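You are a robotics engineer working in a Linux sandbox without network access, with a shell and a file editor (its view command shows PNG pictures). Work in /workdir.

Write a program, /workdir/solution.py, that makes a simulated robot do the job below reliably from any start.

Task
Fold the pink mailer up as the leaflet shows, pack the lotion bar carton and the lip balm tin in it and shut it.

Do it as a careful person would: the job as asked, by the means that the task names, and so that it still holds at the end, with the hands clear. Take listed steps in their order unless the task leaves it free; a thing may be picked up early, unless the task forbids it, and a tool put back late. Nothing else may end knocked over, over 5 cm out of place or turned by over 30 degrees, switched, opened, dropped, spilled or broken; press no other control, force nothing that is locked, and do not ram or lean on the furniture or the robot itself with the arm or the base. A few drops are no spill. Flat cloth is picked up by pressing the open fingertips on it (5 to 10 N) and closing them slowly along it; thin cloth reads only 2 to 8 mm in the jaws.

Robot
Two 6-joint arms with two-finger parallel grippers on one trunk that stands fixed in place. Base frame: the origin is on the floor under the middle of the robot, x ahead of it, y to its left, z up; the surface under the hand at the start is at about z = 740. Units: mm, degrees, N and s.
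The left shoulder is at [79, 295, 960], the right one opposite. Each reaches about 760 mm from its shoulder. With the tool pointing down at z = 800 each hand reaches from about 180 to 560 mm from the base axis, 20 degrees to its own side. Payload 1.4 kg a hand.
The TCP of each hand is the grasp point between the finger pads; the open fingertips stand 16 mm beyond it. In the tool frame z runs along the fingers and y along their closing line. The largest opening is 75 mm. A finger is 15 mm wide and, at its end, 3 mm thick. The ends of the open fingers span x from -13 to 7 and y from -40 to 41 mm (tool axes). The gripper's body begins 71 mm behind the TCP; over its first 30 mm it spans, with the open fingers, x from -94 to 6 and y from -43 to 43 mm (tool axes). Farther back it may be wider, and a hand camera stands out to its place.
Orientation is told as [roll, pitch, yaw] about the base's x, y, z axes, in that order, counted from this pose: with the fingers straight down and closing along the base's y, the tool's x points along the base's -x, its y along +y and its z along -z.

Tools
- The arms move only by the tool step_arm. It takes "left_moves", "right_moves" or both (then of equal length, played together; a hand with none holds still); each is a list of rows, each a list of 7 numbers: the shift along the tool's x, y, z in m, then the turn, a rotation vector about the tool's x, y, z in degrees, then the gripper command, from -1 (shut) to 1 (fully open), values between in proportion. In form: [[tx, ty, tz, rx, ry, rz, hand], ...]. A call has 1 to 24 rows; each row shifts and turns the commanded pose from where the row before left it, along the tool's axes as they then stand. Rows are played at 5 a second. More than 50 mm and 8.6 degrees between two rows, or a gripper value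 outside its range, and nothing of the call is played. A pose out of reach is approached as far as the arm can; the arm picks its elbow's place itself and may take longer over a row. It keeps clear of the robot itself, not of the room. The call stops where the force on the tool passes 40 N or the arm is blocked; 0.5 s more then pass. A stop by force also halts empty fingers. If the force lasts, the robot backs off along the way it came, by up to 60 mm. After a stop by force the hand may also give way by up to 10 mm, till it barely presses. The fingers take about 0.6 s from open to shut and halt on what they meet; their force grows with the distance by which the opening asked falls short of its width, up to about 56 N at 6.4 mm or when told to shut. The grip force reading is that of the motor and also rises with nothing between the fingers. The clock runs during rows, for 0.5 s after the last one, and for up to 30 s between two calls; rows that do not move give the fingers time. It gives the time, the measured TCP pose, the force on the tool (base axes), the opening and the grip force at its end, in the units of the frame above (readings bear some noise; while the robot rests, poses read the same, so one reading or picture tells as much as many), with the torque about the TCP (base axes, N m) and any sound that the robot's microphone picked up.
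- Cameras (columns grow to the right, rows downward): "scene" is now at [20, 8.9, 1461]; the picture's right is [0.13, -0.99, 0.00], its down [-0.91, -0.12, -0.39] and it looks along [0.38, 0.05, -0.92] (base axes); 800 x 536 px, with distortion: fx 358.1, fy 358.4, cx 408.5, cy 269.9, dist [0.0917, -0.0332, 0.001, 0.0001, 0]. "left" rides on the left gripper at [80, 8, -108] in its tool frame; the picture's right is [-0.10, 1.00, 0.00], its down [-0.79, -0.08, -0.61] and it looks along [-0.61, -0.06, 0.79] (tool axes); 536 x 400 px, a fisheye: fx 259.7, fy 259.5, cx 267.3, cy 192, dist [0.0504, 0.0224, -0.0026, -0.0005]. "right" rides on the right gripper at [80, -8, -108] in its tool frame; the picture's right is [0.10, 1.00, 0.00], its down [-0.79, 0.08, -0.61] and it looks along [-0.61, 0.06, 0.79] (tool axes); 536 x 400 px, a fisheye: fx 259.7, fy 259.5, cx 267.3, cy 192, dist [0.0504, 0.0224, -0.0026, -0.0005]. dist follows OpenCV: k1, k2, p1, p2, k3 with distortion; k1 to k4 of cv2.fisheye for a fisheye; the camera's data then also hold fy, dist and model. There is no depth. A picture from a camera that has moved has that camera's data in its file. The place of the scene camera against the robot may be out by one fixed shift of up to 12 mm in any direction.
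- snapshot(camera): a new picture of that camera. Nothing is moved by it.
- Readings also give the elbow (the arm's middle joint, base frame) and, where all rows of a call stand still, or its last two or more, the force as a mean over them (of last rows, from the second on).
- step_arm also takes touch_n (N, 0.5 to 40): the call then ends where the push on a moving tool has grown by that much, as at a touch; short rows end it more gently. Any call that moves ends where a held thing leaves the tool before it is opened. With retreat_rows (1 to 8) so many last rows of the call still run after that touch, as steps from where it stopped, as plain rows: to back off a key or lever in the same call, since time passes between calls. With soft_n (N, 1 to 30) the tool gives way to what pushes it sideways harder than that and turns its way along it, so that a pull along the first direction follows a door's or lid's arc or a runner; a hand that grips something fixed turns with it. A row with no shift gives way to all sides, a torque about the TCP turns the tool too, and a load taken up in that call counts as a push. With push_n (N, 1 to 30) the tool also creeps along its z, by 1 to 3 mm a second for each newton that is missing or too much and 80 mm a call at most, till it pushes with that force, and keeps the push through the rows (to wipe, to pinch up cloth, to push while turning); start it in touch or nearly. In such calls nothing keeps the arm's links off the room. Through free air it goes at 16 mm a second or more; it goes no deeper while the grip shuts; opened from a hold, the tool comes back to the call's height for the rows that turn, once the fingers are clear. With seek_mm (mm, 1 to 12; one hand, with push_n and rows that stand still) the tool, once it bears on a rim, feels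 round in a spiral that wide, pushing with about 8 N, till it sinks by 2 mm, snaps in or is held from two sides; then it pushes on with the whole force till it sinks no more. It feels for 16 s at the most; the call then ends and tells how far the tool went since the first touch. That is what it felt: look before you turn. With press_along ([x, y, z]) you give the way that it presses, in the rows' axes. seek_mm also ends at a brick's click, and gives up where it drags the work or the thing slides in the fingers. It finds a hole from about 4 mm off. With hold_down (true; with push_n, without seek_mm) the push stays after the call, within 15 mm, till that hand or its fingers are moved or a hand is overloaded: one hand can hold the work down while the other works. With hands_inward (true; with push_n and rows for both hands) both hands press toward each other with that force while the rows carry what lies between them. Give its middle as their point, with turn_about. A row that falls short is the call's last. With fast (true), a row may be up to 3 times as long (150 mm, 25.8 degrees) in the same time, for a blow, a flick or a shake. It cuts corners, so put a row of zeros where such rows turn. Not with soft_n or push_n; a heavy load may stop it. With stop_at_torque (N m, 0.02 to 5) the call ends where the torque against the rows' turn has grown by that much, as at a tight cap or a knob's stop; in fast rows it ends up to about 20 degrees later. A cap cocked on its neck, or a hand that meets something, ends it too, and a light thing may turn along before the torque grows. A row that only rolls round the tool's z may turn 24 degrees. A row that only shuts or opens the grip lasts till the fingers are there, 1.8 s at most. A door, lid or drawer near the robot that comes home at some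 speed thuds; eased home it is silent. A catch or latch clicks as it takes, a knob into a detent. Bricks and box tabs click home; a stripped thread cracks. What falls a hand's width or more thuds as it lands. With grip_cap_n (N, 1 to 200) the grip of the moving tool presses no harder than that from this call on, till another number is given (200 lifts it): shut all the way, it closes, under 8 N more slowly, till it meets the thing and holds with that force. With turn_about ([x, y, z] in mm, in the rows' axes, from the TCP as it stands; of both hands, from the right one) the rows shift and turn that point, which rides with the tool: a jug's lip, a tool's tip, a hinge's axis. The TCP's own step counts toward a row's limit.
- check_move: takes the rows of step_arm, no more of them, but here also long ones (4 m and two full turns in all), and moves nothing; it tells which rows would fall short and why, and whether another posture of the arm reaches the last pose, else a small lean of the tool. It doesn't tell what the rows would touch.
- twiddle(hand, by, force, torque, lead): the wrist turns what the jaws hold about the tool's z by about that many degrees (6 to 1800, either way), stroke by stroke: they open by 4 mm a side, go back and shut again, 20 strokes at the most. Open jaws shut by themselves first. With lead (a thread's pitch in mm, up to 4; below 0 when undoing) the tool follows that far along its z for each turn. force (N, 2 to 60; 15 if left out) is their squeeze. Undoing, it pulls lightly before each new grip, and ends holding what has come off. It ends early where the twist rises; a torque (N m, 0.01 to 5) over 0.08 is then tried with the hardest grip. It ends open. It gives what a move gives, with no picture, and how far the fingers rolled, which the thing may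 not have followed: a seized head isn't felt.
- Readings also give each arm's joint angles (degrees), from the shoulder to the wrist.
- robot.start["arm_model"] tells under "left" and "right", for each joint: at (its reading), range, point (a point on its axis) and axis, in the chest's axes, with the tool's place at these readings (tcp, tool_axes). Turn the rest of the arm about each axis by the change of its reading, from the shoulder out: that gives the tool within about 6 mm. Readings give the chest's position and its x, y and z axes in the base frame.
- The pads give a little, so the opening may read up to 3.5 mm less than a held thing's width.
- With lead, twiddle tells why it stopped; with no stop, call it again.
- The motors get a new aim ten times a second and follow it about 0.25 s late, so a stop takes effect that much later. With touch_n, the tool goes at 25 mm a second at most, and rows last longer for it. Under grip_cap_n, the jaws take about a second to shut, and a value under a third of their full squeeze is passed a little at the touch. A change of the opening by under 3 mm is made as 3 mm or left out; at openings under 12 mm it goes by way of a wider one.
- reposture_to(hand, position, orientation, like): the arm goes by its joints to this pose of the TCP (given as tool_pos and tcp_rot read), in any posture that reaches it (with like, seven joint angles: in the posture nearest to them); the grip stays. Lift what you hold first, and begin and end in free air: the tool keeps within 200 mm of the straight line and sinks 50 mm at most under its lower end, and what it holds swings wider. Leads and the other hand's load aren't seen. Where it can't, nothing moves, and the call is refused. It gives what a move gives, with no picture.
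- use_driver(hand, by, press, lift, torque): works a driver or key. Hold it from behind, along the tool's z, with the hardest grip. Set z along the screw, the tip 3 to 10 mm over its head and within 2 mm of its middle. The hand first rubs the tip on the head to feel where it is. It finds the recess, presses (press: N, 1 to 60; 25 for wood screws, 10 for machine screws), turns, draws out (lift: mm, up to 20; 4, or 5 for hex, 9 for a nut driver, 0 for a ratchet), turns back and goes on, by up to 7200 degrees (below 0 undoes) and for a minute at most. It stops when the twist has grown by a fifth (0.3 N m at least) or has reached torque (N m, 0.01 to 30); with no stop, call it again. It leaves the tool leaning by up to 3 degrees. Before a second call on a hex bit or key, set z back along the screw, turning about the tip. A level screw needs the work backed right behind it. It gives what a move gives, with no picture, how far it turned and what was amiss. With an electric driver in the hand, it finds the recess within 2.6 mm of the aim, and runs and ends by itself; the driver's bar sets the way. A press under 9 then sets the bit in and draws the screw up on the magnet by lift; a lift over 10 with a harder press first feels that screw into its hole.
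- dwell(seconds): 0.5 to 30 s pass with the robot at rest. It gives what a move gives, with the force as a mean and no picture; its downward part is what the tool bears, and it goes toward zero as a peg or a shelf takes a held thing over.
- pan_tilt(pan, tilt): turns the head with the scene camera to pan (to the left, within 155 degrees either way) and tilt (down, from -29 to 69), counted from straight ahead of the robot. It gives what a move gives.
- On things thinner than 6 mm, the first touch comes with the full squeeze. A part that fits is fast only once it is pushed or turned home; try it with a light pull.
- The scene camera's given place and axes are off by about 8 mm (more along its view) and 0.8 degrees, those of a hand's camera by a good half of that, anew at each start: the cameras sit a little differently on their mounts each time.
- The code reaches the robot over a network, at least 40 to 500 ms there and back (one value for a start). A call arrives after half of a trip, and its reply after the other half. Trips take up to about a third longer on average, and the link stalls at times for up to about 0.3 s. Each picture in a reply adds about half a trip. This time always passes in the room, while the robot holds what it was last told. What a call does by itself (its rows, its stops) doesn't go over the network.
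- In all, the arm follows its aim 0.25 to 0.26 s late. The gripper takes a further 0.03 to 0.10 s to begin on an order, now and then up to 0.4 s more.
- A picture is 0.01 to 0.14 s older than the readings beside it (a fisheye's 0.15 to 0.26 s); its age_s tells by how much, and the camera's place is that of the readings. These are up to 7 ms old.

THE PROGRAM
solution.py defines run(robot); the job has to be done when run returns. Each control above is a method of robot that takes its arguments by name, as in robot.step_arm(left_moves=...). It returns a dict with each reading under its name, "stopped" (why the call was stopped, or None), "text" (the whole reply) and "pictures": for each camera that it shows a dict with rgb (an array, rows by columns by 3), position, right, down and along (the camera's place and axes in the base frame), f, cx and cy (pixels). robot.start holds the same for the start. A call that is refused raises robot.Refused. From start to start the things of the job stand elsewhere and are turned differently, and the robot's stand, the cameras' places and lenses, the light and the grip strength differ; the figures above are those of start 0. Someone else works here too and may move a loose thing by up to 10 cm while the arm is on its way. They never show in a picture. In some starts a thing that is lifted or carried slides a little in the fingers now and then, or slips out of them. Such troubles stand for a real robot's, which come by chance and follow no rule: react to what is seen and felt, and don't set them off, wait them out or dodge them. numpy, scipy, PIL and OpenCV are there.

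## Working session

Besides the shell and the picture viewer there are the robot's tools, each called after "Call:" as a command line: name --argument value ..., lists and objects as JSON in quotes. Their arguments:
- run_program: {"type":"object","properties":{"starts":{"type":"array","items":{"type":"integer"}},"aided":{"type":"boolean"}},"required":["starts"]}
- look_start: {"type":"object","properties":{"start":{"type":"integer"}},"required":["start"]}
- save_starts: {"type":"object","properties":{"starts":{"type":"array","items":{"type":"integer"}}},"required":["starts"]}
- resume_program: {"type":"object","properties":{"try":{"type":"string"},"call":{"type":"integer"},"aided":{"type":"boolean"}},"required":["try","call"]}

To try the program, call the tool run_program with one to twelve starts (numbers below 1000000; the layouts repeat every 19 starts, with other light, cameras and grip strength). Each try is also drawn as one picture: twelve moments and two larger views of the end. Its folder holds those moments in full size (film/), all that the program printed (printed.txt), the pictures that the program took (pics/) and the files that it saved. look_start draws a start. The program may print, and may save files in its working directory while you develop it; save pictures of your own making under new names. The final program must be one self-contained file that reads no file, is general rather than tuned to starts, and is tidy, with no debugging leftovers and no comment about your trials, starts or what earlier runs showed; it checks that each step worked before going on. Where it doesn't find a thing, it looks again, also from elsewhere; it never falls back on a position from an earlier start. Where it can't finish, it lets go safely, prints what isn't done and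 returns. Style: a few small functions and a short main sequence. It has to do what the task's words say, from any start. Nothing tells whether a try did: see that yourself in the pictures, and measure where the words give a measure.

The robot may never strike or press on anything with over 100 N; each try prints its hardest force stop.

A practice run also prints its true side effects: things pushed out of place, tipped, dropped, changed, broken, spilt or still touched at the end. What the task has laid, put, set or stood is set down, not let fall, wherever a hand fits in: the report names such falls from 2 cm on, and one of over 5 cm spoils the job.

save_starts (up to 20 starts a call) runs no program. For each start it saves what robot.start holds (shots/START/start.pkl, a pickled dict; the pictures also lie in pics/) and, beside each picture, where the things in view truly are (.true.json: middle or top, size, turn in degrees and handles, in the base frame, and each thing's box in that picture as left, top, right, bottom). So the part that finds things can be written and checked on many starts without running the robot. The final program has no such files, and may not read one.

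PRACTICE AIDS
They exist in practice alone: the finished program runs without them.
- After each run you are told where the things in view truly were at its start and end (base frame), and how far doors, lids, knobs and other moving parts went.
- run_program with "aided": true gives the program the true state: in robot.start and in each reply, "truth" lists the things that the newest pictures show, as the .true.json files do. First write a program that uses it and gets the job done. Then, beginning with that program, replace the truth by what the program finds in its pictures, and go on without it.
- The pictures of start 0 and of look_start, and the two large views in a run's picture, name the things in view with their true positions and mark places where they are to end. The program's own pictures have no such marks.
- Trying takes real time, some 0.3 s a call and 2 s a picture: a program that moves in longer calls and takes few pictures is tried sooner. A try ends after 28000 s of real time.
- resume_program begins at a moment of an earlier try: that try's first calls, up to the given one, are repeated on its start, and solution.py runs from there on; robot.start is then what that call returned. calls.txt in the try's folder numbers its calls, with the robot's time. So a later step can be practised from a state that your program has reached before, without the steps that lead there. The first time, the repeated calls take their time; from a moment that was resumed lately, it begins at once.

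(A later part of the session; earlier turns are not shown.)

```bash
cd /workdir; grep -v '# DEV' src/c_view.py; grep -v '# DEV' src/c2_box.py
```

```text
# ---------------------------------------------------------------- pictures

def camera_pose(data):
    axes = np.array([data["right"], data["down"], data["along"]]).T
    return pose(data["position"], Rotation.from_matrix(axes).as_matrix())


class View:
    """A picture with its lens and the pose of its camera."""

    def __init__(self, data, camera):
        self.data, self.camera, self.given = data, camera, camera
        self.spread = np.repeat([3, 0.7] if data["model"] == "fisheye" else [0.2, 0.02], 3)
        self.rgb = cv2.GaussianBlur(np.asarray(data["rgb"], np.float32), (0, 0), 0.8)
        self.pink = (self.rgb[..., 0] - self.rgb[..., 1]) / (self.rgb[..., 0] + 25)
        self.light = self.rgb.max(-1)
        table = self.rgb[..., 1] >= np.percentile(self.rgb[..., 1], 85)
        self.white = np.median(self.rgb[table], axis=0)
        lit = np.clip(self.light / self.white.max() * 5 - 1.5, 0, 1)
        # 1 on the card, -1 beside it, 0 on the black hands, which may hide it
        self.card = np.clip((self.pink - np.median(self.pink[table]) - 0.11) / 0.07, -lit, 1)

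    def project(self, points, camera=None):
        x, y, z = np.moveaxis(apply(inv(self.camera if camera is None else camera), points), -1, 0)
        k = self.data["dist"]
        if self.data["model"] == "fisheye":
            r = np.hypot(x, y) + 1e-9
            t = np.arctan2(r, z)
            s = t * np.polyval([k[3], k[2], k[1], k[0], 1], np.minimum(t * t, 2.6)) / r
            a, b = x * s, y * s
        else:
            x, y = x / z, y / z
            r2 = x * x + y * y
            s = np.polyval([k[4], k[1], k[0], 1], np.minimum(r2, 2.5))
            a = x * s + 2 * k[2] * x * y + k[3] * (r2 + 2 * x * x)
            b = y * s + 2 * k[3] * x * y + k[2] * (r2 + 2 * y * y)
        return np.stack([self.data["f"] * a + self.data["cx"], self.data["fy"] * b + self.data["cy"]], -1)


def sample(image, pixels):
    return map_coordinates(image, [pixels[..., 1], pixels[..., 0]], order=1, cval=np.nan)


# Half of the flat blank's outline. x runs from the front wall to the lid, y to the left.
OUTLINE = [
    [(268, 0), (268, 53), (266.5, 60.7), (262.1, 67.1), (255.7, 71.5), (248, 73), (214, 73)],
    [(206.5, 79), (186.5, 130.5), (157, 130.5), (147, 124), (138, 116.5), (126.5, 104), (118.5, 92), (115, 82)],
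    [(111, 87), (109, 109), (94.5, 133.5), (60, 133.5)], [(53.5, 137), (53.5, 148)],
    [(49.5, 152), (46.5, 215.5), (12, 215.5)], [(-12, 215.5), (-46.5, 215.5), (-49.5, 152)],
    [(-53.5, 148), (-53.5, 137)], [(-60, 133.5), (-94.5, 133.5), (-109, 109), (-111, 87)],
    [(-112, 84), (-112, 13)]]


def outline_points():
    """Points along the flat blank's edge and their outward normals."""
    points, normals = [], []
    for line in map(np.array, OUTLINE):
        for a, b in zip(line, line[1:]):
            count, along = max(1, int(norm(b - a) / 5)), unit(b - a)
            for t in (np.arange(count) + 0.5) / count:
                for s in (1, -1):
                    points.append([*(a + t * (b - a)) * [1, s], 2.5])
                    normals.append([along[1], -s * along[0], 0])
    return np.array(points), np.array(normals)


def outline_edges(view, blank, reach):
    """Where the picture shows the flat blank's edge: model points, their pixels, the edge's normals there."""
    points, normals = outline_points()
    at, out, along = (view.project(apply(blank, points + d)) for d in (0, normals, np.cross([0, 0, 1], normals)))
    across = unit((along - at)[:, ::-1] * [1, -1])
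    across *= np.sign((across * (out - at)).sum(1))[:, None]
    steps = np.arange(-reach - 3, reach + 3.1, 0.5)
    lines = at[:, None] + across[:, None] * steps[:, None]
    pink, light = sample(view.pink, lines), np.nan_to_num(sample(view.light, lines))
    clear = np.minimum(light[:, :-12], light[:, 12:]) > 0.4 * np.percentile(light, 85)
    drop = np.nan_to_num((pink[:, 3:-9] - pink[:, 9:-3]) * clear)
    near = abs(np.arange(drop.shape[1]) - drop.argmax(1)[:, None]) < 6
    weights = np.maximum(drop - 0.5 * drop.max(1)[:, None], 0) * near
    shift = weights @ steps[6:-6] / (weights.sum(1) + 1e-9)
    seen = drop.max(1) > 0.035
    return apply(blank, points[seen]), (at + across * shift[:, None])[seen], across[seen]


def edge_misses(view, edges, camera):
    points, pixels, across = edges
    return ((view.project(points, camera) - pixels) * across).sum(1)


def lock_on_blank(view, blank, reaches=(40, 25, 15, 8, 4, 3)):
    """Correct the view's camera pose by the flat blank's outline; gives the edges, or None if they don't fit."""
    for reach in reaches:
        edges = outline_edges(view, blank, reach)
        fit = least_squares(lambda x: np.r_[edge_misses(view, edges, view.camera @ twist(x)), 0.05 * x],
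                            np.zeros(6), loss="cauchy", f_scale=reach / 5)
        view.camera = view.camera @ twist(fit.x)
    return edges if (abs(fit.fun[:-6]) < 0.7).sum() > max(50, 0.6 * len(edges[0])) else None


def top_view(view, height, x, y, step):
    """The picture as a map of the level plane at this height, and the place of each of its cells."""
    grid = np.stack(np.meshgrid(np.arange(*x, step), np.arange(*y, step), [height], indexing="ij"), -1)[:, :, 0]
    pixels = view.project(grid).astype(np.float32)
    return cv2.remap(view.rgb, pixels[..., 0], pixels[..., 1], cv2.INTER_LINEAR), grid


def find_blank(view):
    """Pose of the flat blank in a scene picture, or None."""
    image, grid = top_view(view, TABLE + 3, x=(-120, 900), y=(-600, 600), step=4.0)
    pink = np.clip((image[..., 0] - image[..., 1]) / (image[..., 0] + 25), 0, 0.25)
    half = np.concatenate(OUTLINE)
    shape = np.r_[half, half[::-1] * [1, -1]]
    best = 0.5, None
    for yaw in range(-180, 180, 3):
        stencil = np.zeros((141, 141), np.float32)
        corners = shape @ rot(z=yaw)[:2, :2].T / 4 + 70
        cv2.fillPoly(stencil, [np.round(corners[:, ::-1] * 16).astype(np.int32)], 1, shift=4)
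        _, score, _, (col, row) = cv2.minMaxLoc(cv2.matchTemplate(pink, stencil, cv2.TM_CCOEFF_NORMED))
        if score > best[0]:
            best = score, pose([*grid[row + 70, col + 70, :2], TABLE], rot(z=yaw))
    blank = best[1]
    if blank is None:
        return None
    for reach in (8, 4, 3):
        points, pixels, across = outline_edges(view, blank, reach)
        local = apply(inv(blank), points)
        fit = least_squares(lambda x: edge_misses(view, (apply(blank @ slide(x), local), pixels, across), None),
                            np.zeros(3), loss="cauchy", f_scale=reach / 3)
        blank = blank @ slide(fit.x)
    return blank


def slide(x):
    """A shift and a turn on the table."""
    return pose([x[0], x[1], 0], rot(z=x[2]))


FINGER_ENDS = np.array([[6.5, -38.4, 16], [6.5, 38.4, 16]])


def finger_end_pixels(views, mount):
    """Where a hand's camera shows the ends of its open fingers."""
    image = np.percentile([v.rgb[..., 0] for v in views], 70, axis=0)
    found = []
    for end in FINGER_ENDS:
        at, behind = views[0].project([end, end - [4, 0, 20]], mount)
        along = unit(at - behind)
        across = along[::-1] * [-1, 1]
        a, b = np.meshgrid(np.arange(-45, 35, 0.25), np.arange(-35, 35, 0.25), indexing="ij")
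        patch = sample(image, at + a[..., None] * along + b[..., None] * across)
        dark = patch < np.percentile(patch, [2, 65]).mean()
        labels = cv2.connectedComponents(dark.astype(np.uint8))[1]
        finger = labels == np.bincount(labels[0][dark[0]]).argmax()
        top = a[finger & (finger.sum(1) >= 8)[:, None]].max()
        found.append(at + top * along + b[finger & (a > top - 5)].mean() * across)
    return np.array(found)


# ---------------------------------------------------------------- the mailer

def both_halves(half):
    return half + [(x, -y) for x, y in half[::-1]]


# The flat blank: x runs from the front wall to the lid, y to the left, from the middle of the base.
# For each panel: the one it hangs on, a point of the crease, and its outline.
PANELS = {
    "base": (None, (0, 0), both_halves([(51.6, 88.4), (-51.6, 88.4)])),
    "front": ("base", (-51.6, 0), both_halves([(-51.6, 85), (-112, 85), (-112, 11), (-104, 8), (-101, 2)])),
    "back": ("base", (51.6, 0), both_halves([(112.7, 85), (51.6, 85)])),
    "lid": ("back", (112.7, 0), both_halves([(212, 77), (112.7, 77)])),
    "tuck": ("lid", (212, 0), both_halves([(268, 53), (265.3, 63), (258, 70.3), (248, 73), (212, 73)]))}
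for name, parent, crease, outline in [
        ("front ear", "front", 85, [(-55, 85), (-60, 133.5), (-94.5, 133.5), (-109, 109), (-111, 85)]),
        ("back ear", "back", 85, [(111, 85), (109, 109), (94.5, 133.5), (60, 133.5), (55, 85)]),
        ("outer", "base", 88.4, [(53.5, 88.4), (53.5, 149.3), (-53.5, 149.3), (-53.5, 88.4)]),
        ("top", "%s outer", 149.3, [(50, 149.3), (49.5, 156.2), (-49.5, 156.2), (-50, 149.3)]),
        ("inner", "%s top", 156.2, [(49.5, 156.2), (46.5, 215.5), (-46.5, 215.5), (-49.5, 156.2)]),
        ("wing", "lid", 77, [(207, 77), (186.5, 130.5), (157, 130.5), (138, 116.5), (118.5, 92), (114, 77)])]:
    for side, s in SIDE.items():
        PANELS[side + " " + name] = parent.replace("%s", side), (0, s * crease), [(x, s * y) for x, y in outline][::s]


WORK = pose([423, 0, TABLE])                # where both arms reach all round the mailer
CLOSING = pose([406, 0, TABLE], rot(z=-4))  # where the right hand gets over the tuck flap


def flat_place(box):
    """Where the flat mailer is brought first: as near as its front wall is sure to stay on the table."""
    return pose([np.clip(box.place[0, 3] - 8, WORK[0, 3], 445), 0, TABLE])


def mirrored(side, T):
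    """A pose that is given for the left hand, for either hand."""
    flip = np.diag([1, SIDE[side], 1, 1])
    return flip @ T @ flip


@lru_cache(1000)
def hinge(panel, angle):
    x, y = PANELS[panel][1]
    turn = rot(*angle * unit(np.array([y, -x, 0.0])))
    return pose([x, y, 0] - turn @ [x, y, 0], turn)


class Mailer:
    """Where the mailer's base lies and how far each crease is folded."""

    def __init__(self, place):
        self.place, self.angles = place, dict.fromkeys(PANELS, 0.0)
        self.locked = set()  # the creases that the side walls hold

    def bent(self, angles, place=None):
        other = copy(self)
        other.place, other.angles = self.place if place is None else place, {**self.angles, **angles}
        return other

    def lock(self, side):
        """Note that a side wall holds its ears and both long walls square."""
        self.locked = self.locked | {"front", "back"} | {name for name in PANELS if side in name and "wing" not in name}
        self.angles.update(dict.fromkeys(self.locked, 90.0), front=88.5, back=88.5)

    def frames(self):
        """For each panel, what takes its points from the middle plane of the flat blank into the room."""
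        frames = {"base": self.place @ pose([0, 0, 1.5])}
        for panel in list(PANELS)[1:]:
            frames[panel] = frames[PANELS[panel][0]] @ hinge(panel, self.angles[panel])
        return np.array(list(frames.values()))

    def frame(self, panel):
        return self.frames()[list(PANELS).index(panel)]

    def way(self, side, panel, point, R, opening=None, force=(0, 0, 0)):
        """A waypoint against a panel, given as for the left hand; the force is in the base's axes."""
        push = self.place[:3, :3] @ (np.array(force) * [1, SIDE[side], 1])
        return Way(self.frame(panel) @ mirrored(side, pose(point, R)), opening, push)

    def touch(self, side, panel, point, R, opening, force=(0, 0, 0)):
        """Like way, but the hand's axes are in those of the base, and the point is for one finger's end."""
        way = self.way(side, "base", -R[:, 1] * (opening / 2 + 1.5 * np.sign(opening)), R, abs(opening), force)
        way.tip[:3, 3] += apply(self.frame(panel), np.array(point) * [1, SIDE[side], 1]) - self.frame("base")[:3, 3]
        return way
```

```bash
cd /workdir; grep -v '# DEV' src/c_watch.py; grep -v '# DEV' src/d_cal.py
```

```text
# ---------------------------------------------------------------- watching the mailer

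def rims():
    """Points along the outline of every panel: its number, the point, and the outward normal."""
    rows = []
    for k, (_, _, outline) in enumerate(PANELS.values()):
        corners = np.c_[outline, np.zeros(len(outline))]
        for a, b in zip(corners, np.roll(corners, -1, 0)):
            count = 1 + int(norm(b - a) / 5)
            rows += [(k, a + (b - a) * (i + 0.5) / count, np.cross(unit(b - a), [0, 0, 1])) for i in range(count)]
    return [np.array(column) for column in zip(*rows)]


def panel_map():
    """The flat blank in cells of half a millimetre, each with its panel's number."""
    cells = np.full((1200, 1200), 99, np.uint8)
    for k, (_, _, outline) in enumerate(PANELS.values()):
        cv2.fillPoly(cells, [np.int32(2 * np.array(outline) + 600.5)], k)
    return cells.T


RIM_PANELS, RIM_POINTS, RIM_NORMALS = rims()
PANEL_MAP = panel_map()


def placed(frames, panels, points):
    return np.einsum("nij,nj->ni", frames[panels, :3, :3], points) + frames[panels, :3, 3]


def first_hits(frames, eye, points):
    """How far behind each point the ray through it first meets a panel; infinite if it meets none."""
    back = inv(frames)
    start, rays = back[:, None, :3, :3] @ eye + back[:, None, :3, 3], (points - eye) @ frames[:, :3, :3]
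    t = -start[..., 2] / (rays[..., 2] + 1e-9)
    x, y = np.moveaxis(np.clip(2 * (start + t[..., None] * rays)[..., :2] + 600.5, 0, 1199).astype(int), -1, 0)
    met = PANEL_MAP[x, y] == np.arange(len(frames))[:, None]
    return (np.where(met, t, np.inf).min(0) - 1) * norm(points - eye, axis=1)


class Drawing:
    """How a view would show the rims of the panels, and which of them lie on the mailer's outline."""

    def __init__(self, view, box):
        frames, eye = box.frames(), view.camera[:3, 3]
        points = placed(frames, RIM_PANELS, RIM_POINTS)
        outward, faces = placed(frames, RIM_PANELS, RIM_POINTS + RIM_NORMALS) - points, frames[RIM_PANELS, :3, 2]
        along = np.cross(faces, outward)
        aside = unit(np.cross(along, points - eye))
        aside *= np.sign((aside * outward).sum(1))[:, None]
        self.points = RIM_POINTS + np.outer(np.tanh(5 * (aside * faces).sum(1)), [0, 0, 1.2])  # the card's thickness
        at = placed(frames, RIM_PANELS, self.points)
        self.view, self.pixels = view, view.project(at)
        step = view.project(at + along) - self.pixels
        self.across, self.length = unit(step[:, ::-1] * [1, -1]), 5 * norm(step, axis=1)
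        self.across *= np.sign((self.across * (view.project(at + aside) - self.pixels)).sum(1))[:, None]
        beside, farther = (first_hits(frames, eye, points + d * aside) for d in (2, 5))
        self.outline = np.isinf(beside) & np.isinf(farther)
        self.inner = (beside > 8) & (farther > 8) & ~self.outline

    def agreement(self):
        """Pink pixels that are covered, less bare ones, and a reward for inner edges that the picture shows."""
        cover = np.zeros(self.view.card.shape, np.uint8)
        for k in range(len(PANELS)):
            cv2.fillPoly(cover, [np.int32(self.pixels[RIM_PANELS == k] * 16)], 1, shift=4)
        lines = self.pixels[self.inner, None] + self.across[self.inner, None] * np.array([[-2.3], [-0.7], [1.3]])
        pink, light = sample(self.view.pink, lines), sample(self.view.light, lines)
        contrast = np.tanh((np.ptp(pink, axis=1) / 0.08) ** 2 + (np.ptp(np.log(light + 10), axis=1) / 0.25) ** 2)
        on_card = np.clip(sample(self.view.card, lines)[:, ::2].min(1) * 3, 0, 1)
        return self.view.card[cover > 0].sum() + 5 * np.nansum((contrast - 0.4) * on_card * self.length[self.inner])

    def edges(self, reach):
        """Where the picture shows the outline: panels, their points, the pixels, and the edge's normals there."""
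        k = np.flatnonzero(self.outline)
        pixels, seen = find_edges(self.view, self.pixels[k], self.across[k], reach)
        return RIM_PANELS[k[seen]], self.points[k[seen]], pixels[seen], self.across[k[seen]]


def find_edges(view, pixels, across, reach):
    """Along these short lines, where pink card ends and something light begins, and whether it does."""
    steps = np.arange(-reach - 3, reach + 3.1, 0.5)
    lines = pixels[:, None] + across[:, None] * steps[:, None]
    pink, card = sample(view.pink, lines), sample(view.card, lines)
    drop = np.nan_to_num((pink[:, 3:-9] - pink[:, 9:-3]) * (card[:, :-12] > 0) * (card[:, 12:] < -0.2))
    best = (drop / (1 + (steps[6:-6] / reach) ** 2)).argmax(1)
    weights = np.maximum(drop - 0.5 * drop.max(1)[:, None], 0) * (abs(np.arange(drop.shape[1]) - best[:, None]) < 6)
    return pixels + across * (weights @ steps[6:-6] / (weights.sum(1) + 1e-9))[:, None], drop.max(1) > 0.035


def fit_outline(views, box, loose, reaches):
    """Fit the mailer's place, the loose creases ({name: how loose}) and the hand cameras to the outline."""
    spread = np.r_[20, 20, 10, list(loose.values()), np.concatenate([view.spread for view in views])]

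    def state(x):
        for view, errors in zip(views, x[3 + len(loose):].reshape(-1, 6)):
            view.camera = view.given @ twist(errors)
        return box.bent({name: box.angles[name] + d for name, d in zip(loose, x[3:])}, box.place @ slide(x))

    def misses(x):
        frames = state(x).frames()
        pixels = np.concatenate([edge_misses(view, (placed(frames, *found[:2]), *found[2:]), None)
                                 for view, found in zip(views, edges)])
        scale = max(0.7, reach / 4)
        return np.r_[0.5 * scale * np.sign(pixels) * np.sqrt(np.log1p((pixels / scale) ** 2)), x / spread]
    x = np.r_[np.zeros(3 + len(loose)), np.concatenate([untwist(inv(view.given) @ view.camera) for view in views])]
    for reach in reaches:
        edges = [Drawing(view, state(x)).edges(reach) for view in views]
        x = least_squares(misses, x, x_scale=spread, method="lm", max_nfev=4 * len(x)).x
    return state(x)


def likeliest(views, boxes):
    return max(boxes, key=lambda box: sum(Drawing(view, box).agreement() for view in views))


def fit_mailer(views, box, creases):
    """The mailer as the views show it, or None. These creases may be anywhere, the others about where they were."""
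    loose = {name: 6 for name, angle in box.angles.items() if abs(angle) > 3 and name not in box.locked}
    loose.update(dict.fromkeys(creases, 20))
    for step in (16, 6, 3):
        before = box
        for axis in np.diag([1, 1, 0.25])[[0, 1, 2, 0]]:
            box = likeliest(views, [box.bent({}, box.place @ slide(k * step * axis)) for k in range(-6, 7)])
        for name in creases:
            box = likeliest(views, [box] + [box.bent({name: angle}) for angle in range(*crease_range(name), 6)])
        box = fit_outline(views, box, loose, (14, 7, 3))
        if step < 16 and max(abs(box.angles[name] - before.angles[name]) for name in PANELS) < 3:
            break
    drawings = [Drawing(view, box) for view in views]
    shown = sum((abs(sample(d.view.card, d.pixels + 3 * d.across))[d.outline] > 0.2).sum() for d in drawings)
    return box if sum(len(d.edges(1.5)[0]) for d in drawings) > 0.5 * (shown + 20) else None


def crease_range(name):
    return (-42, 130) if "ear" in name or "wing" in name or name == "tuck" else (-24, 91) if name == "lid" else (0, 103)


def watch(body, box, *creases, hands=()):
    """Update the mailer from the scene camera and these hands' cameras; the named creases may have gone far."""
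    for scene in body.glances():
        seen = fit_mailer([scene] + [body.look(side) for side in hands], box, creases)
        if seen:
            box.place, box.angles = seen.place, seen.angles
            return
        creases = [name for name in list(PANELS)[1:] if name in creases or name not in box.locked]
    raise Failed("the mailer was not seen")


# ---------------------------------------------------------------- getting ready

def parked(side):
    return pose([300, 400 * SIDE[side], 930], DOWN)


def hand(heading=0.0, lean=0.0, roll=0.0):
    """Tool axes: the fingers lean from straight down toward the heading and are rolled about themselves."""
    return rot(z=heading) @ rot(y=-lean) @ rot(z=roll) @ DOWN


def locate_blank(body):
    """Find the flat blank with the scene camera, and correct that camera by it."""
    for view in body.glances():
        blank = find_blank(view)
        given = view.camera
        if blank is not None and lock_on_blank(view, blank, (6, 4, 3)):
            body.head = body.head @ inv(given) @ view.camera
            return blank
    raise Failed("the flat mailer was not found")


# Poses that take the left hand through its working postures: fingertips' place and height, heading, lean, roll.
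SURVEY = [((420, 160, 130), -40, 10, 0), ((440, 180, 70), -80, 35, -10), ((400, 140, 60), -90, 40, 60),
          ((470, 90, 70), -90, 25, 85), ((430, 100, 110), -50, 0, 50), ((450, 0, 70), 20, 20, -30),
          ((400, -40, 90), -45, 25, -25), ((360, 10, 60), -60, 0, -50), ((350, 70, 70), -20, 30, -65),
          ((410, 50, 120), -75, 15, 0), ((480, 120, 60), -30, 20, 20), ((420, 90, 60), -130, 20, 80)]


def survey(body, side):
    """Pictures from a hand's camera, each with the arm's joint angles and the way that they went."""
    arm, shots, rests = body[side], [], []
    for (x, y, z), *axes in SURVEY:
        body.move(**{side: Way(mirrored(side, pose([x, y, TABLE + z], hand(*axes))), 75)}, speed=35, rest=3)
        rests.append((arm.q - inverse(side, arm.sent), arm.way * arm.usual_friction(arm.q), abs(arm.way) == 1))
        shots.append((body.look(side), arm.q, arm.loaded_way()))
    body.move(**{side: Way(parked(side))}, speed=40, rest=0)
    lag, friction, valid = map(np.array, zip(*rests))
    for j in range(6):
        def misses(x):
            return np.r_[((x[0] - x[1] * friction[:, j] - lag[:, j]) * valid[:, j]), 0.5 * x[0], 0.3 * (x[1] - 1)]
        arm.droop[j], arm.drag[j] = least_squares(misses, [0, 1], loss="soft_l1", f_scale=0.15).x
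    return shots


def calibrate(arm, shots, blank):
    """Learn an arm's errors from its camera's views of the flat blank."""
    ends = finger_end_pixels([view for view, _, _ in shots], arm.mount)
    for reaches in ((40, 25, 15, 8, 4, 3), (12, 6, 4, 3)):
        good = []
        for view, q, way in shots:
            view.camera = arm.true_tool(q, way, arm.errors) @ arm.mount @ twist(arm.errors[10:16])
            edges = lock_on_blank(view, blank, reaches)
            if edges:
                good.append((view, [part[abs(edge_misses(view, edges, None)) < 1] for part in edges], q, way))
        while len(good) >= 4:
            errors, misfits = fit_errors(arm, good, ends)
            if misfits.max() < 1.2:
                arm.errors = errors
                break
            good.pop(misfits.argmax())
    if len(good) < 6:
        raise Failed("the %s hand's camera did not see the mailer well enough" % arm.side)
    arm.goal = arm.where()


def fit_errors(arm, shots, ends):
    """The errors that fit the views best, and by how many pixels each view is then off."""
    def view_misses(errors):
        mount = arm.mount @ twist(errors[10:16])
        return [edge_misses(view, edges, arm.true_tool(q, way, errors) @ mount) for view, edges, q, way in shots]

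    def misses(errors):
        fingers = shots[0][0].project(FINGER_ENDS, arm.mount @ twist(errors[10:16])) - ends
        return np.r_[0.35 * np.concatenate(view_misses(errors)), (errors - arm.USUAL) / arm.SPREAD, 3 * fingers.ravel()]
    errors = least_squares(misses, arm.errors, x_scale=arm.SPREAD, max_nfev=12).x
    return errors, np.array([np.median(abs(part)) for part in view_misses(errors)])


def get_ready(body):
    """Find the mailer and measure both arms against it; a survey counts only if the mailer lay still."""
    for side in SIDE:
        body.reposture(side, parked(side))
    blank = locate_blank(body)
    for side in SIDE:
        for _ in range(3):
            shots, now = survey(body, side), locate_blank(body)
            if norm(untwist(inv(blank) @ now)) < 2.5:
                break
            blank = now
        calibrate(body[side], shots, blank)
    return Mailer(blank)
```

```bash
cd /workdir; grep -v '# DEV' src/f_walls.py; grep -v '# DEV' src/g_sides.py;  grep -v '# DEV' src/g2_items.py; cat dev/build.py
```

```text
def ahead(tilt, lean):
    """Axes of a left hand that closes along y: leaning ahead, and tilted with the fingertips inward."""
    return rot(x=-tilt) @ hand(0, lean)


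def inward(pitch, lean):
    """Axes of a left hand that closes along x: leaning inward, and pitched with the fingertips to the front."""
    return rot(y=pitch) @ hand(-90, lean)


def stand_by(side):
    """Where a hand waits, with its camera on the mailer."""
    return Mailer(WORK).way(side, "base", (-20, 205, 195), inward(-10, 46), 75)


def lift_lid(body, side, box, press=8):
    """Take the flat lid up by pressing a pad on the wing's far edge, so that the back crease gives."""
    arm, out = body[side], rot(z=21)

    def at(gap, z, back=0, press=0, lift=0):
        point = np.array([200, 95, z]) + gap * out[:, 0]
        force = rot(y=-back) @ out @ [-press, 0, lift]
        return box.bent({"back": back}).touch(side, "lid", point, out @ inward(6 - back / 3, lean), 50, force)
    for lean in (25, 30, 35, 40):
        if arm.ease(at(12, 45).tip) > 15:
            break
    body.move(**{side: [at(12, 45), at(9, 8)]})
    body.settle(side)
    body.move(**{side: [at(9, 0), at(9, 0, lift=-4)]}, speed=3)
    z = -arm.lag()[2]
    body.move(**{side: [at(9, z, lift=-3), at(0, z, 0, 2, -3), at(0, z, 0, press, -2)]}, speed=3)
    body.move(**{side: [at(0, z, back, press, 1.5) for back in (5, 10, 15, 20)]}, speed=8, rest=0)
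    body.move(**{side: [at(0, z, back, 0.8 * press, 1) for back in (30, 40, 48)]}, speed=10)
    body.move(**{side: [at(0, z, 32, 3), at(0, z, 22), at(12, z, 22), at(12, 30, 22)]}, speed=15, rest=0)
    box.angles["back"] = 12


def lid_way(box, back, lid=0, place=None, force=(0, 0, 0)):
    """The waypoint of the hand that grips the lid."""
    way = Way(box.bent({"back": back, "lid": lid}, place).frame("lid") @ box.grip, 0, force)
    return way


def take_lid(body, side, box):
    """Get a finger under the side of the raised tuck flap, stand the lid up and grip it."""
    def at(back, point, R, push=0):
        return box.bent({"back": back}).touch(side, "lid", point, R, 55, rot(y=-back) @ [0, 0, push])
    for lean in (10, 20, 30, 35):
        if body[side].ease(at(15, (236, 92, 20), ahead(35, lean)).tip) > 15:
            break
    rest = box.angles["back"]
    path = [(back, (x, y, z), rot(y=-back) @ ahead(tilt, turn)) for back, x, y, z, tilt, turn in (
        (18, 237, 55, -12, 58, lean - 10), (35, 232, 52, -12, 68, lean - 28), (50, 222, 50, -10, 76, -22),
        (66, 202, 50, -7, 83, -32), (82, 180, 52, -4, 88, -38)) if back > min(rest, 81)]
    if rest < 18:
        entry = [at(15, (236, 92, 20), ahead(35, lean)), at(0, (236, 88, 5), ahead(48, lean)), at(0, (238, 58, 5), ahead(52, lean))]
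    else:
        entry = [at(rest, (230, y, z), path[0][2]) for y, z in ((160, -5), (100, -20), (55, -22))]
    body.move(**{side: entry[:2]})
    body.settle(side, within=2)
    body.move(**{side: entry[2]}, speed=10, rest=0)
    body.move(**{side: [at(*row, 1.5) for row in path]}, speed=14, rest=0)
    box.grip = mirrored(side, pose([182, 50, 0], ahead(90, -38)))
    body.move(**{side: lid_way(box, 78, 8)}, speed=6, rest=3)
    x, y, z = (inv(box.frame("base")) @ body[side].where())[:3, 3]
    box.grip[:2, 3] = 51.6 + np.hypot(x - 51.6, z), y
    box.angles.update(back=76, lid=8)


def carry(body, side, box, place, back, lid):
    """Slide the mailer over the table by its lid."""
    if body[side].width < 1:
        raise Failed("the lid is not in the fingers")
    stops = [between(box.place, place, t) for t in (0, 0.33, 0.67, 1)]
    body.move(**{side: [lid_way(box, back, lid, stop) for stop in stops]}, speed=12)
    box.place = place
    box.angles.update(back=back, lid=lid)


def pin_front(body, side, box):
    hold(body, side, box, (-72, 40), inward(-22, 28), 0, 22)


def unpin(body, side):
    let_go(body, side, 35)
    body.move(**{side: Way(pose([0, 170 * SIDE[side], 40]) @ body[side].goal)}, speed=35, rest=0)


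def break_front(body, side, box):
    """While the other hand pins the front wall, lift the base by the lid, so that the front crease gives."""
    def at(angle, lift):
        crease = pose([-51.6, 0, 1.5])
        place = box.place @ crease @ pose(R=rot(y=-angle)) @ inv(crease)
        return lid_way(box, 90 - angle / 5, -17 - angle / 8, place, (0, 0, lift))
    pin_front(body, OTHER[side], box)
    body.move(**{side: [at(angle, 2) for angle in (13, 25, 35, 50, 64)]}, speed=10)
    body.move(**{side: [at(angle, 0) for angle in (50, 35, 25)]}, speed=15, rest=0)
    unpin(body, OTHER[side])
    body.move(**{side: [at(13, 0), lid_way(box, 95, -13)]}, speed=12)
    box.angles["front"] = 23


def stand_back(body, side, box, goal=155):
    """Bend the back wall far over by the gripped lid, so that it stays upright; the other hand pins the mailer."""
    def at(back, lid, force, torque):
        wall, way = box.bent({"back": back}).frame("back"), lid_way(box, back, lid)
        force = box.place[:3, :3] @ [force[0], 0, force[1]]
        lever = apply(wall, [112.7, box.grip[1, 3], 0]) - way.tip[:3, 3]
        way.force = np.r_[force, np.cross(lever, force) + torque * wall[:3, 1]]
        return way

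    def thumb(back, push, above=0):
        way = box.bent({"back": back, "lid": 128 - back}).touch(other, "back", (105, 62, -3), inward(8, 34), 0, (-push / 4, 0, -push))
        way.tip[2, 3] += above
        return way
    other = OTHER[side]
    pin_front(body, OTHER[side], box)
    body.move(**{side: [at(90, -3, (-4, 0), 100), at(105, -14, (-6.5, -2), 200), at(120, -30, (-6, -4), 200),
                        at(132, -42, (-5, -6), 200)]}, speed=6)
    body.move(**{side: at(134, -30, (0, -6), 0)})
    unpin(body, OTHER[side])
    body.move(**{side: at(145, -15, (0, -12), -120)}, speed=6)
    body.move(**{other: [thumb(145, 0, 70), thumb(145, 0, 12)]})
    body.move(**{other: thumb(145, 3)}, speed=4)
    for push in (8, 11, 13, 15, 17, 19, 21):
        back = min(goal, 145 + 0.7 * push)
        body.move(**{side: at(back, 128 - back, (0, -6), 0), other: thumb(back, push)}, speed=4, rest=2)
        x, _, z = (inv(box.frame("base")) @ body[other].where())[:3, 3]
        if atan2(z, x - 51.6) + 7 > goal - 1.5:
            break
    body.move(**{side: at(146, -20, (0, -6), 0), other: [thumb(150, 0), thumb(145, 0, 70)]}, rest=0)
    body.move(**{other: box.way(other, "base", (-20, 230, 110), inward(0, 30))}, speed=35, rest=0)
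    body.move(**{side: [at(135, -20, (0, -3), 0)] + [lid_way(box, *row) for row in ((120, -18), (105, -18), (95, -13))]}, speed=8)
    box.angles.update({"back": 97, "lid": -15, "left back ear": -28, "right back ear": -28})


def release_lid(body, side):
    goal = body[side].goal
    body.move(**{side: [Way(goal, 40), Way(pose([0, 100 * SIDE[side], 10]) @ goal)]}, speed=15, rest=0)


def fetch_lid(body, side, box):
    """Get a grip on the lid while the other hand holds the base."""
    other, before = OTHER[side], box.place
    hold(body, other, box, (-12, 30), hand(-65, 33), 75, 23)
    watch(body, box)
    if norm(untwist(inv(before) @ box.place)) > 10:
        raise Failed("the mailer was moved")
    if box.angles["back"] < 5:
        lift_lid(body, side, box)
        watch(body, box, "back", hands=[side])
    if box.angles["back"] < 5:
        raise Failed("the lid did not come up")
    take_lid(body, side, box)
    let_go(body, other, 40)
    body.move(**{other: Way(parked(other))}, speed=35)


def raise_back(body, side, box):
    """Holding the mailer by its lid, bring it between the arms, stand the back wall up and loosen the front wall."""
    before = dict(box.angles)
    fetch_lid(body, side, box)
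    carry(body, side, box, flat_place(box), 75, 10)
    if before["back"] < 76:
        watch(body, box)
        stand_back(body, side, box)
    if before["front"] < 15:
        watch(body, box)
        break_front(body, side, box)
    carry(body, side, box, WORK, 95, -13)
    release_lid(body, side)


FRONT_SWEEP = [(angle, 7 if angle < 140 else 14, (x, -55, -3), inward(pitch, 38), 0)
               for angle, x, pitch in ((18, -108, -30), (45, -100, -30), (100, -96, -25), (135, -96, -25), (147, -96, -25))]


def stand_front(body, side, box):
    """Bend the front wall far over, so that it stays upright."""
    hold(body, OTHER[side], box, (0, 160), inward(0, 32), 60, 23)
    R = FRONT_SWEEP[0][3]
    body.move(**{side: box.way(side, "base", (-125, -55, 60), R, 0)}, rest=0)
    body.move(**{side: box.way(side, "base", (-118, -55, 12), R, 0)}, speed=9)
    body.settle(side, within=2)
    sweep(body, side, box, "front", FRONT_SWEEP, push=2)
    back = [box.bent({"front": a}).touch(side, "front", *FRONT_SWEEP[-1][2:]) for a in (120, 95, 70)]
    body.move(**{side: back + [Way(pose([-10, 0, 70]) @ back[-1].tip)]}, rest=0)
    box.angles.update({"front": 85, "left front ear": -8, "right front ear": -8})
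    let_go(body, OTHER[side])


def front_way(side, box, front=87, up=28, opening=0, press=0, place=None):
    """The waypoint of a hand that holds the front wall from above."""
    R = rot(y=-90) @ inward(0, 26)
    return box.bent({"front": front}, place).way(side, "front", (-51.6 - up, 58, 0), R, opening, (0, 0, -press))


def take_front(body, side, box):
    front = box.angles["front"]
    body.move(**{side: front_way(side, box, front, 95, 40)})
    body.move(**{side: front_way(side, box, front, 28, 40)}, speed=15)
    body.settle(side, within=1)
    body.move(**{side: front_way(side, box, front)}, rest=3)
    body.move(**{side: [front_way(side, box, front, press=14), front_way(side, box, press=14)]}, speed=4)
    box.angles["front"] = 87


def release_front(body, side, box):
    path = [front_way(side, box), front_way(side, box, 85, 28, 30), front_way(side, box, 85, 100, 30)]
    body.move(**{side: path + [stand_by(side)]}, speed=15, rest=0)


# For each ear, along its way: its angle, the fingertips' distance from its crease, the hand's pitch, lean and roll.
EAR_WAYS = {"back": [(-25, 37, -30, 58, 18), (0, 35, -22, 56, 16), (40, 33, -10, 50, 8), (100, 33, 0, 45, 0),
                     (135, 31, -12, 45, 0), (173, 31, -22, 45, 0)],
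            "front": [(-10, 32, -25, 45, 0), (20, 33, -22, 45, 0), (50, 35, -15, 45, 0), (100, 34, 0, 45, 0),
                      (135, 31, 6, 45, 0), (176, 31, 14, 45, 0)]}


def fold_ear(body, side, box, wall):
    """Turn an ear far into the box, so that it stays in line with the side."""
    ear, (x, gap) = "%s %s ear" % (side, wall), {"back": (76, 54), "front": (-76, 32)}[wall]
    rows = [(angle, 6.5, (x, 85 + radius, -3), inward(pitch, lean) @ rot(z=roll), 0)
            for angle, radius, pitch, lean, roll in EAR_WAYS[wall]]
    path = [box.touch(side, wall, point, *rows[0][3:])
            for point in ((1.5 * x, 175, -0.8 * gap), (x, 152, -gap), (x, 122, -gap), (x, 121, -0.55 * gap))]
    for way in path:
        way.tip[2, 3] = max(way.tip[2, 3], TABLE + 29)
    body.move(**{side: path[:2]})
    body.settle(side, within=2)
    body.move(**{side: path[2:]}, speed=8, rest=0)
    sweep(body, side, box.bent({wall: 76}), ear, rows, push=1.5, step=22)
    back = [box.bent({wall: 76, ear: row[0]}).touch(side, ear, *row[2:]) for row in rows[-2:1:-1]]
    body.move(**{side: back + [box.way(side, "base", (0, 125, 30), inward(-10, 45))]}, speed=8, rest=0)
    box.angles[ear] = 88


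def fold_ears(body, side, box):
    """Fold both ears of one side; the other hand's fingers hold the base and spread the long walls."""
    hold(body, OTHER[side], box, (7, 47), inward(-6, 26), 44, 20, spread=22)
    walls = [wall for wall in EAR_WAYS if box.angles["%s %s ear" % (side, wall)] < 72]
    watch(body, box, hands=[side])
    for wall in walls:
        fold_ear(body, side, box, wall)
    body.move(**{side: stand_by(side)}, rest=0)
    let_go(body, OTHER[side], 90)


def raise_lid(body, side, box):
    """Nudge the lid forward from behind, so that it and the back wall come to rest upright."""
    def at(back, lid, y=50):
        return box.bent({"back": back, "lid": lid}).touch(side, "lid", (232, y, -12), hand(-68, 65), 0)
    back, lid = box.angles["back"] - 9, box.angles["lid"]
    body.move(**{side: [at(back + 10, lid, 170), at(back, lid, 115), at(back, lid)]}, rest=0)
    body.move(**{side: [at(back + 15, lid), at(85, -10), at(92, -2)]}, speed=15)
    body.move(**{side: [at(78, -10), at(78, -10, 150)]}, speed=12, rest=0)
    box.angles.update(back=85, lid=-4)


def tip_up(body, side, box):
    """Lift one side of the mailer by the front wall, which the other hand holds."""
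    other = OTHER[side]
    edge = pose([0, (215 if box.angles[other + " outer"] < 45 else 105) * SIDE[other], 0])
    lifted = box.place @ edge @ pose(R=rot(x=7 * SIDE[side])) @ inv(edge)
    body.move(**{other: [front_way(other, box), front_way(other, box, place=lifted)]}, speed=4)


def push_wall_up(body, side, box):
    """Stand a side wall that has sprung back upright with the outer finger."""
    wall = side + " outer"
    rest = box.angles[wall]
    path = [box.bent({wall: angle}).touch(side, wall, (-4, y, z), ahead(tilt, 20), 60)
            for angle, y, z, tilt in ((rest, 190, -30, 45), (rest, 142, -15, 50), (70, 140, -3, 44), (90, 140, -3, 35))]
    body.move(**{side: path[:2]}, rest=0)
    body.move(**{side: path[2:]}, speed=6)


def roll_wall(body, side, box):
    """Raise a side wall and roll its inner half over the ears."""
    other = OTHER[side]

    def at(angles, r, z, tilt, opening, push=0):
        bent = box.bent({side + " " + name: angle for name, angle in zip(("outer", "top", "inner"), angles)})
        way = bent.touch(side, side + " inner", (-4, 156.2 + r, z), ahead(tilt, 20), opening)
        way.force[:3] = push * bent.frame(side + " inner")[:3, 2]
        return way
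    stages = ROLL
    if box.angles[side + " outer"] < 20:
        tip_up(body, side, box)
        body.move(**{side: [at((0, 0, 0), 78, 85, 40, 0), at((0, 0, 0), 78, 30, 52, 0), at((0, 0, 0), 44, 20, 55, 0)]}, rest=0)
        body.move(**{other: [front_way(other, box), front_way(other, box, press=14)]}, speed=8)
    else:
        stages = ROLL[2:]
        push_wall_up(body, side, box)
    for stage in stages:
        body.move(**{side: [at(angles, r, -2, tilt, -opening, push) for angles, r, tilt, opening, push in stage]}, speed=5, rest=2)
    box.angles.update({side + " outer": 88, side + " top": 98, side + " inner": 45})


# Angles of the three creases, the inner finger's distance from the last one, the hand's tilt and opening, the push.
ROLL = [[((15, 5, 3), 45, 55, 0, 1), ((30, 5, 3), 44, 52, 0, 1), ((50, 8, 3), 42, 45, 0, 1)],
        [((70, 12, 3), 40, 40, 15, 0.3), ((90, 15, 5), 40, 35, 45, 1), ((90, 35, 10), 35, 33, 55, 1.5), ((90, 55, 10), 25, 33, 55, 1)],
        [((90, 70, 8), 20, 32, 36, 1.5), ((90, 90, 8), 17, 27, 28, 3), ((90, 90, 15), 17, 24, 27, 5)],
        [((90, 90, 25), 17, 21, 26, 6), ((90, 90, 45), 20, 14, 25, 5)],
        [((90, 90, 60), 27, 4, 25, 3)]]


def lock_wall(body, side, box):
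    """Pinch the rolled wall lightly and press it down with the palm till its tab clicks into the base."""
    def at(x, z, lean, opening, press=0):
        return box.way(side, "base", (x, 85, z), hand(0, lean), opening, (0, 0, -press))
    body.move(**{side: [at(4, 36, 28, 30), at(24, 21, 47, 30)]}, speed=6)
    body.cap_grip(side, 30)
    body.sounds = ""
    for opening, x, z in ((24, 24, 19), (17, 22, 24), (13, 20, 28)):
        body.move(**{side: at(x, z, 47, opening)}, speed=2, rest=2)
    for press, opening in ((7, 8.5), (10, 7), (12, 5), (13, 3), (13, 3)):
        body.move(**{side: at(25, 11, 47, 13.5, press)}, speed=3, rest=2)
        if body.sounds:
            break
        body.move(**{side: at(25, 11, 47, opening, press)}, rest=4)
    body.cap_grip(side, 200)
    body.move(**{side: [at(25, 14, 47, 18), at(25, 20, 45, 40), at(0, 85, 30, 40)]}, speed=15, rest=0)
    box.angles.update({side + " outer": 90, side + " top": 86, side + " inner": 94})


def close_side(body, side, box):
    """With both long walls upright, roll a side wall over its ears and lock it."""
    take_front(body, OTHER[side], box)
    watch(body, box, hands=[side])
    if box.angles["back"] < 85:
        raise_lid(body, side, box)
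        body.move(**{side: stand_by(side)})
        watch(body, box, "back", "lid", hands=[side])
    if box.angles["back"] < 78:
        raise Failed("the back wall does not stand")
    before = body[OTHER[side]].where()
    roll_wall(body, side, box)
    box.place = pose((body[OTHER[side]].where() - before)[:3, 3] * [1, 1, 0]) @ box.place
    lock_wall(body, side, box)
    body.move(**{side: stand_by(side)})
    release_front(body, OTHER[side], box)


# ---------------------------------------------------------------- finding the items

def marks(colour, levels, least, most):
    """Poses, in cells of this map, of the compact patches that have a fitting size at one of the levels."""
    for level in levels:
        mask = cv2.morphologyEx(np.uint8(colour.T > level).copy(), cv2.MORPH_OPEN, np.ones((4, 4)))
        mask = cv2.morphologyEx(mask, cv2.MORPH_CLOSE, np.ones((7, 7)))
        for patch in cv2.findContours(mask, cv2.RETR_LIST, cv2.CHAIN_APPROX_SIMPLE)[0]:
            size, m = np.sort(cv2.minAreaRect(patch)[1]), cv2.moments(cv2.convexHull(patch))
            if (size >= least).all() and (size <= most).all() and -cv2.contourArea(patch, True) > 0.6 * size.prod():
                turn = rot(z=atan2(2 * m["mu11"], m["mu20"] - m["mu02"]) / 2)
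                yield pose([m["m10"] / m["m00"] - 1, m["m01"] / m["m00"] - 1, 0], turn)


def colour_maps(view, height):
    """Red, green and blue over the table in cells of a millimetre, and the pose of the first cell."""
    image, grid = top_view(view, height, x=(150, 760), y=(-560, 560), step=1.0)
    return (*np.moveaxis(image * view.white.mean() / view.white, -1, 0), pose([*grid[0, 0, :2], TABLE]))


def around(colour, place, length=14):
    """The usual value of a map in a strip of this length."""
    cells = np.mgrid[-length / 2:length / 2, -8:9, 0:1].T
    return np.median(sample(colour, apply(place, cells)[..., 1::-1]))


def spot_carton(view):
    """Pose of the carton, by the green stripe along its cream top, or None. Part of the stripe may be hidden."""
    r, g, b, origin = colour_maps(view, TABLE + 19)
    green, cream = (g - r) / (g + 25), (g - b) / (g + 25)
    for length, contrast in ((66, 0.025), (48, 0.045), (32, 0.045)):
        for stripe in marks(green, (0.03, 0.045, 0.07, 0.1, 0.14, 0.2, 0.015), (6, length), (19, 86)):
            top = max((stripe @ pose([0, y, 0]) for y in (23, -23)), key=lambda T: around(cream, T, 44))
            if around(green, stripe, 30) - around(green, top, 44) > contrast and around(g, top) > 0.4 * view.white.mean():
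                return origin @ between(stripe, top, 0.76)


def spot_tin(view):
    """Pose of the tin, by its round orange label, or None."""
    r, g, b, origin = colour_maps(view, TABLE + 17)
    red, yellow = (r - g) / (r + 25), (g - b) / (r + 25)
    for colour, levels in ((red + 2 * yellow, np.arange(0.14, 0.55, 0.035)), (yellow, (0.03, 0.02, 0.04, 0.01))):
        for label in marks(colour, levels, (33, 36), (46, 50)):
            if around(yellow, label) > 0.015 and around(red, label) > 0.1:
                return origin @ pose(label[:3, 3])


ITEMS = {"left": ("lotion bar carton", spot_carton), "right": ("lip balm tin", spot_tin)}


def find_item(body, side):
    """Pose of this side's item: from the scene camera, or else from the hand's camera at several places."""
    def hand_views():
        for x, y in ((400, 380), (500, 300), (380, 200), (350, 60)):
            body.move(**{side: Way(pose([x, y * SIDE[side], TABLE + 150], hand(0, 10)), 75)}, rest=2)
            yield body.look(side)
    name, spot = ITEMS[side]
    body.move(**{side: Way(parked(side), 75)}, speed=35)
    for view in chain(body.glances(), hand_views()):
        item = spot(view)
        if item is not None:
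            return item
    raise Failed("the %s was not found" % name)
import glob,re,subprocess,sys
s=''.join(open(f).read() for f in sorted(glob.glob('/workdir/src/*.py')))
s=''.join(l for l in s.splitlines(True) if not l.rstrip().endswith('# DEV'))
assert not re.search(r'\b(log|tell|shot|diff|truth)\(',s.replace('np.log(',''))
compile(s,'s','exec'); open('/workdir/solution.py','w').write(s)
print(len(s.splitlines()),'lines; longest',max(map(len,s.splitlines())))
```

```bash
cd /workdir; awk 'length>120 && !/# DEV/{print FILENAME":"FNR": "$0}' src/*.py | sed 's/^src\///'; grep -n "def lid_way" -A6 src/f_walls.py; python3 -m pyflakes solution.py 2>&1 | head; head -4 src/f_walls.py src/g_sides.py
```

```text
b_arm.py:189:                 aims.append({side: (self[side].row(p.tip, p.force, p.opening), p.opening) for side, p in points.items()})
f_walls.py:63:         entry = [at(15, (236, 92, 20), ahead(35, lean)), at(0, (236, 88, 5), ahead(48, lean)), at(0, (238, 58, 5), ahead(52, lean))]
f_walls.py:126:         way = box.bent({"back": back, "lid": 128 - back}).touch(other, "back", (105, 62, -3), inward(8, 34), 0, (-push / 4, 0, -push))
f_walls.py:151:     body.move(**{side: [at(135, -20, (0, -3), 0)] + [lid_way(box, *row) for row in ((120, -18), (105, -18), (95, -13))]}, speed=8)
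f_walls.py:194:                for angle, x, pitch in ((18, -108, -30), (45, -100, -30), (100, -96, -25), (135, -96, -25), (147, -96, -25))]
g2_items.py:36:             if around(green, stripe, 30) - around(green, top, 44) > contrast and around(g, top) > 0.4 * view.white.mean():
g_sides.py:107:         body.move(**{side: [at((0, 0, 0), 78, 85, 40, 0), at((0, 0, 0), 78, 30, 52, 0), at((0, 0, 0), 44, 20, 55, 0)]}, rest=0)
g_sides.py:115:         body.move(**{side: [at(angles, r, -2, tilt, -opening, push) for angles, r, tilt, opening, push in stage]}, speed=5, rest=2)
g_sides.py:122:         [((70, 12, 3), 40, 40, 15, 0.3), ((90, 15, 5), 40, 35, 45, 1), ((90, 35, 10), 35, 33, 55, 1.5), ((90, 55, 10), 25, 33, 55, 1)],
h_pack.py:19:     """Bring the open hand over an item and look at it; gives its pose as the hand will have it, and the hand's pitch."""
h_pack.py:40:     """Grip an item lightly by its sides and lift it a little; gives its pose, and how far it lies ahead of the fingers."""
h_pack.py:74:     swept = np.concatenate([apply(between(box.place, flat_place(box), t), np.c_[edge, 0 * edge[:, 0]]) for t in np.linspace(0, 1, 20)])
i_lid.py:45:     body.move(**{side: [box.touch(side, "tuck", point, R, 0) for point in ((256, 130, -25), (256, 80, -25), (256, 15, -25))]}, rest=0)
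i_lid.py:49:     back = [box.bent({"tuck": a}).touch(side, "tuck", (252, y, -3), inward(-20, 45), 0) for a, y in ((100, 15), (70, 15), (40, 15), (40, 150))]
i_lid.py:67:     for row in ((25, 40, 22, 1), (50, 40, 40, 1.5), (75, 40, 48, 1.5), (100, 40, 48, 1.5), (120, 39, 42, 1), (135, 39, 33, 0)):
i_lid.py:136:     stages = [(angle, push) for angle, push in ((lid, 0.5), (5, 1.5), (25, 2.5), (45, 3), (62, 3), (74, 3)) if angle >= lid]
m_main.py:11:             body.move(**{side: [with_item(pose([*arm.goal[:2, 3], TABLE]), height), with_item(aside, height)]}, speed=15)
44:def lid_way(box, back, lid=0, place=None, force=(0, 0, 0)):
45-    """The waypoint of the hand that grips the lid."""
46-    way = Way(box.bent({"back": back, "lid": lid}, place).frame("lid") @ box.grip, 0, force)
47-    way.box = box.bent({"back": back, "lid": lid}, place)  # DEV
48-    return way
49-
50-
python3.13: No module named pyflakes
==> src/f_walls.py <==


def ahead(tilt, lean):
    """Axes of a left hand that closes along y: leaning ahead, and tilted with the fingertips inward."""

==> src/g_sides.py <==


def front_way(side, box, front=87, up=28, opening=0, press=0, place=None):
    """The waypoint of a hand that holds the front wall from above."""
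```

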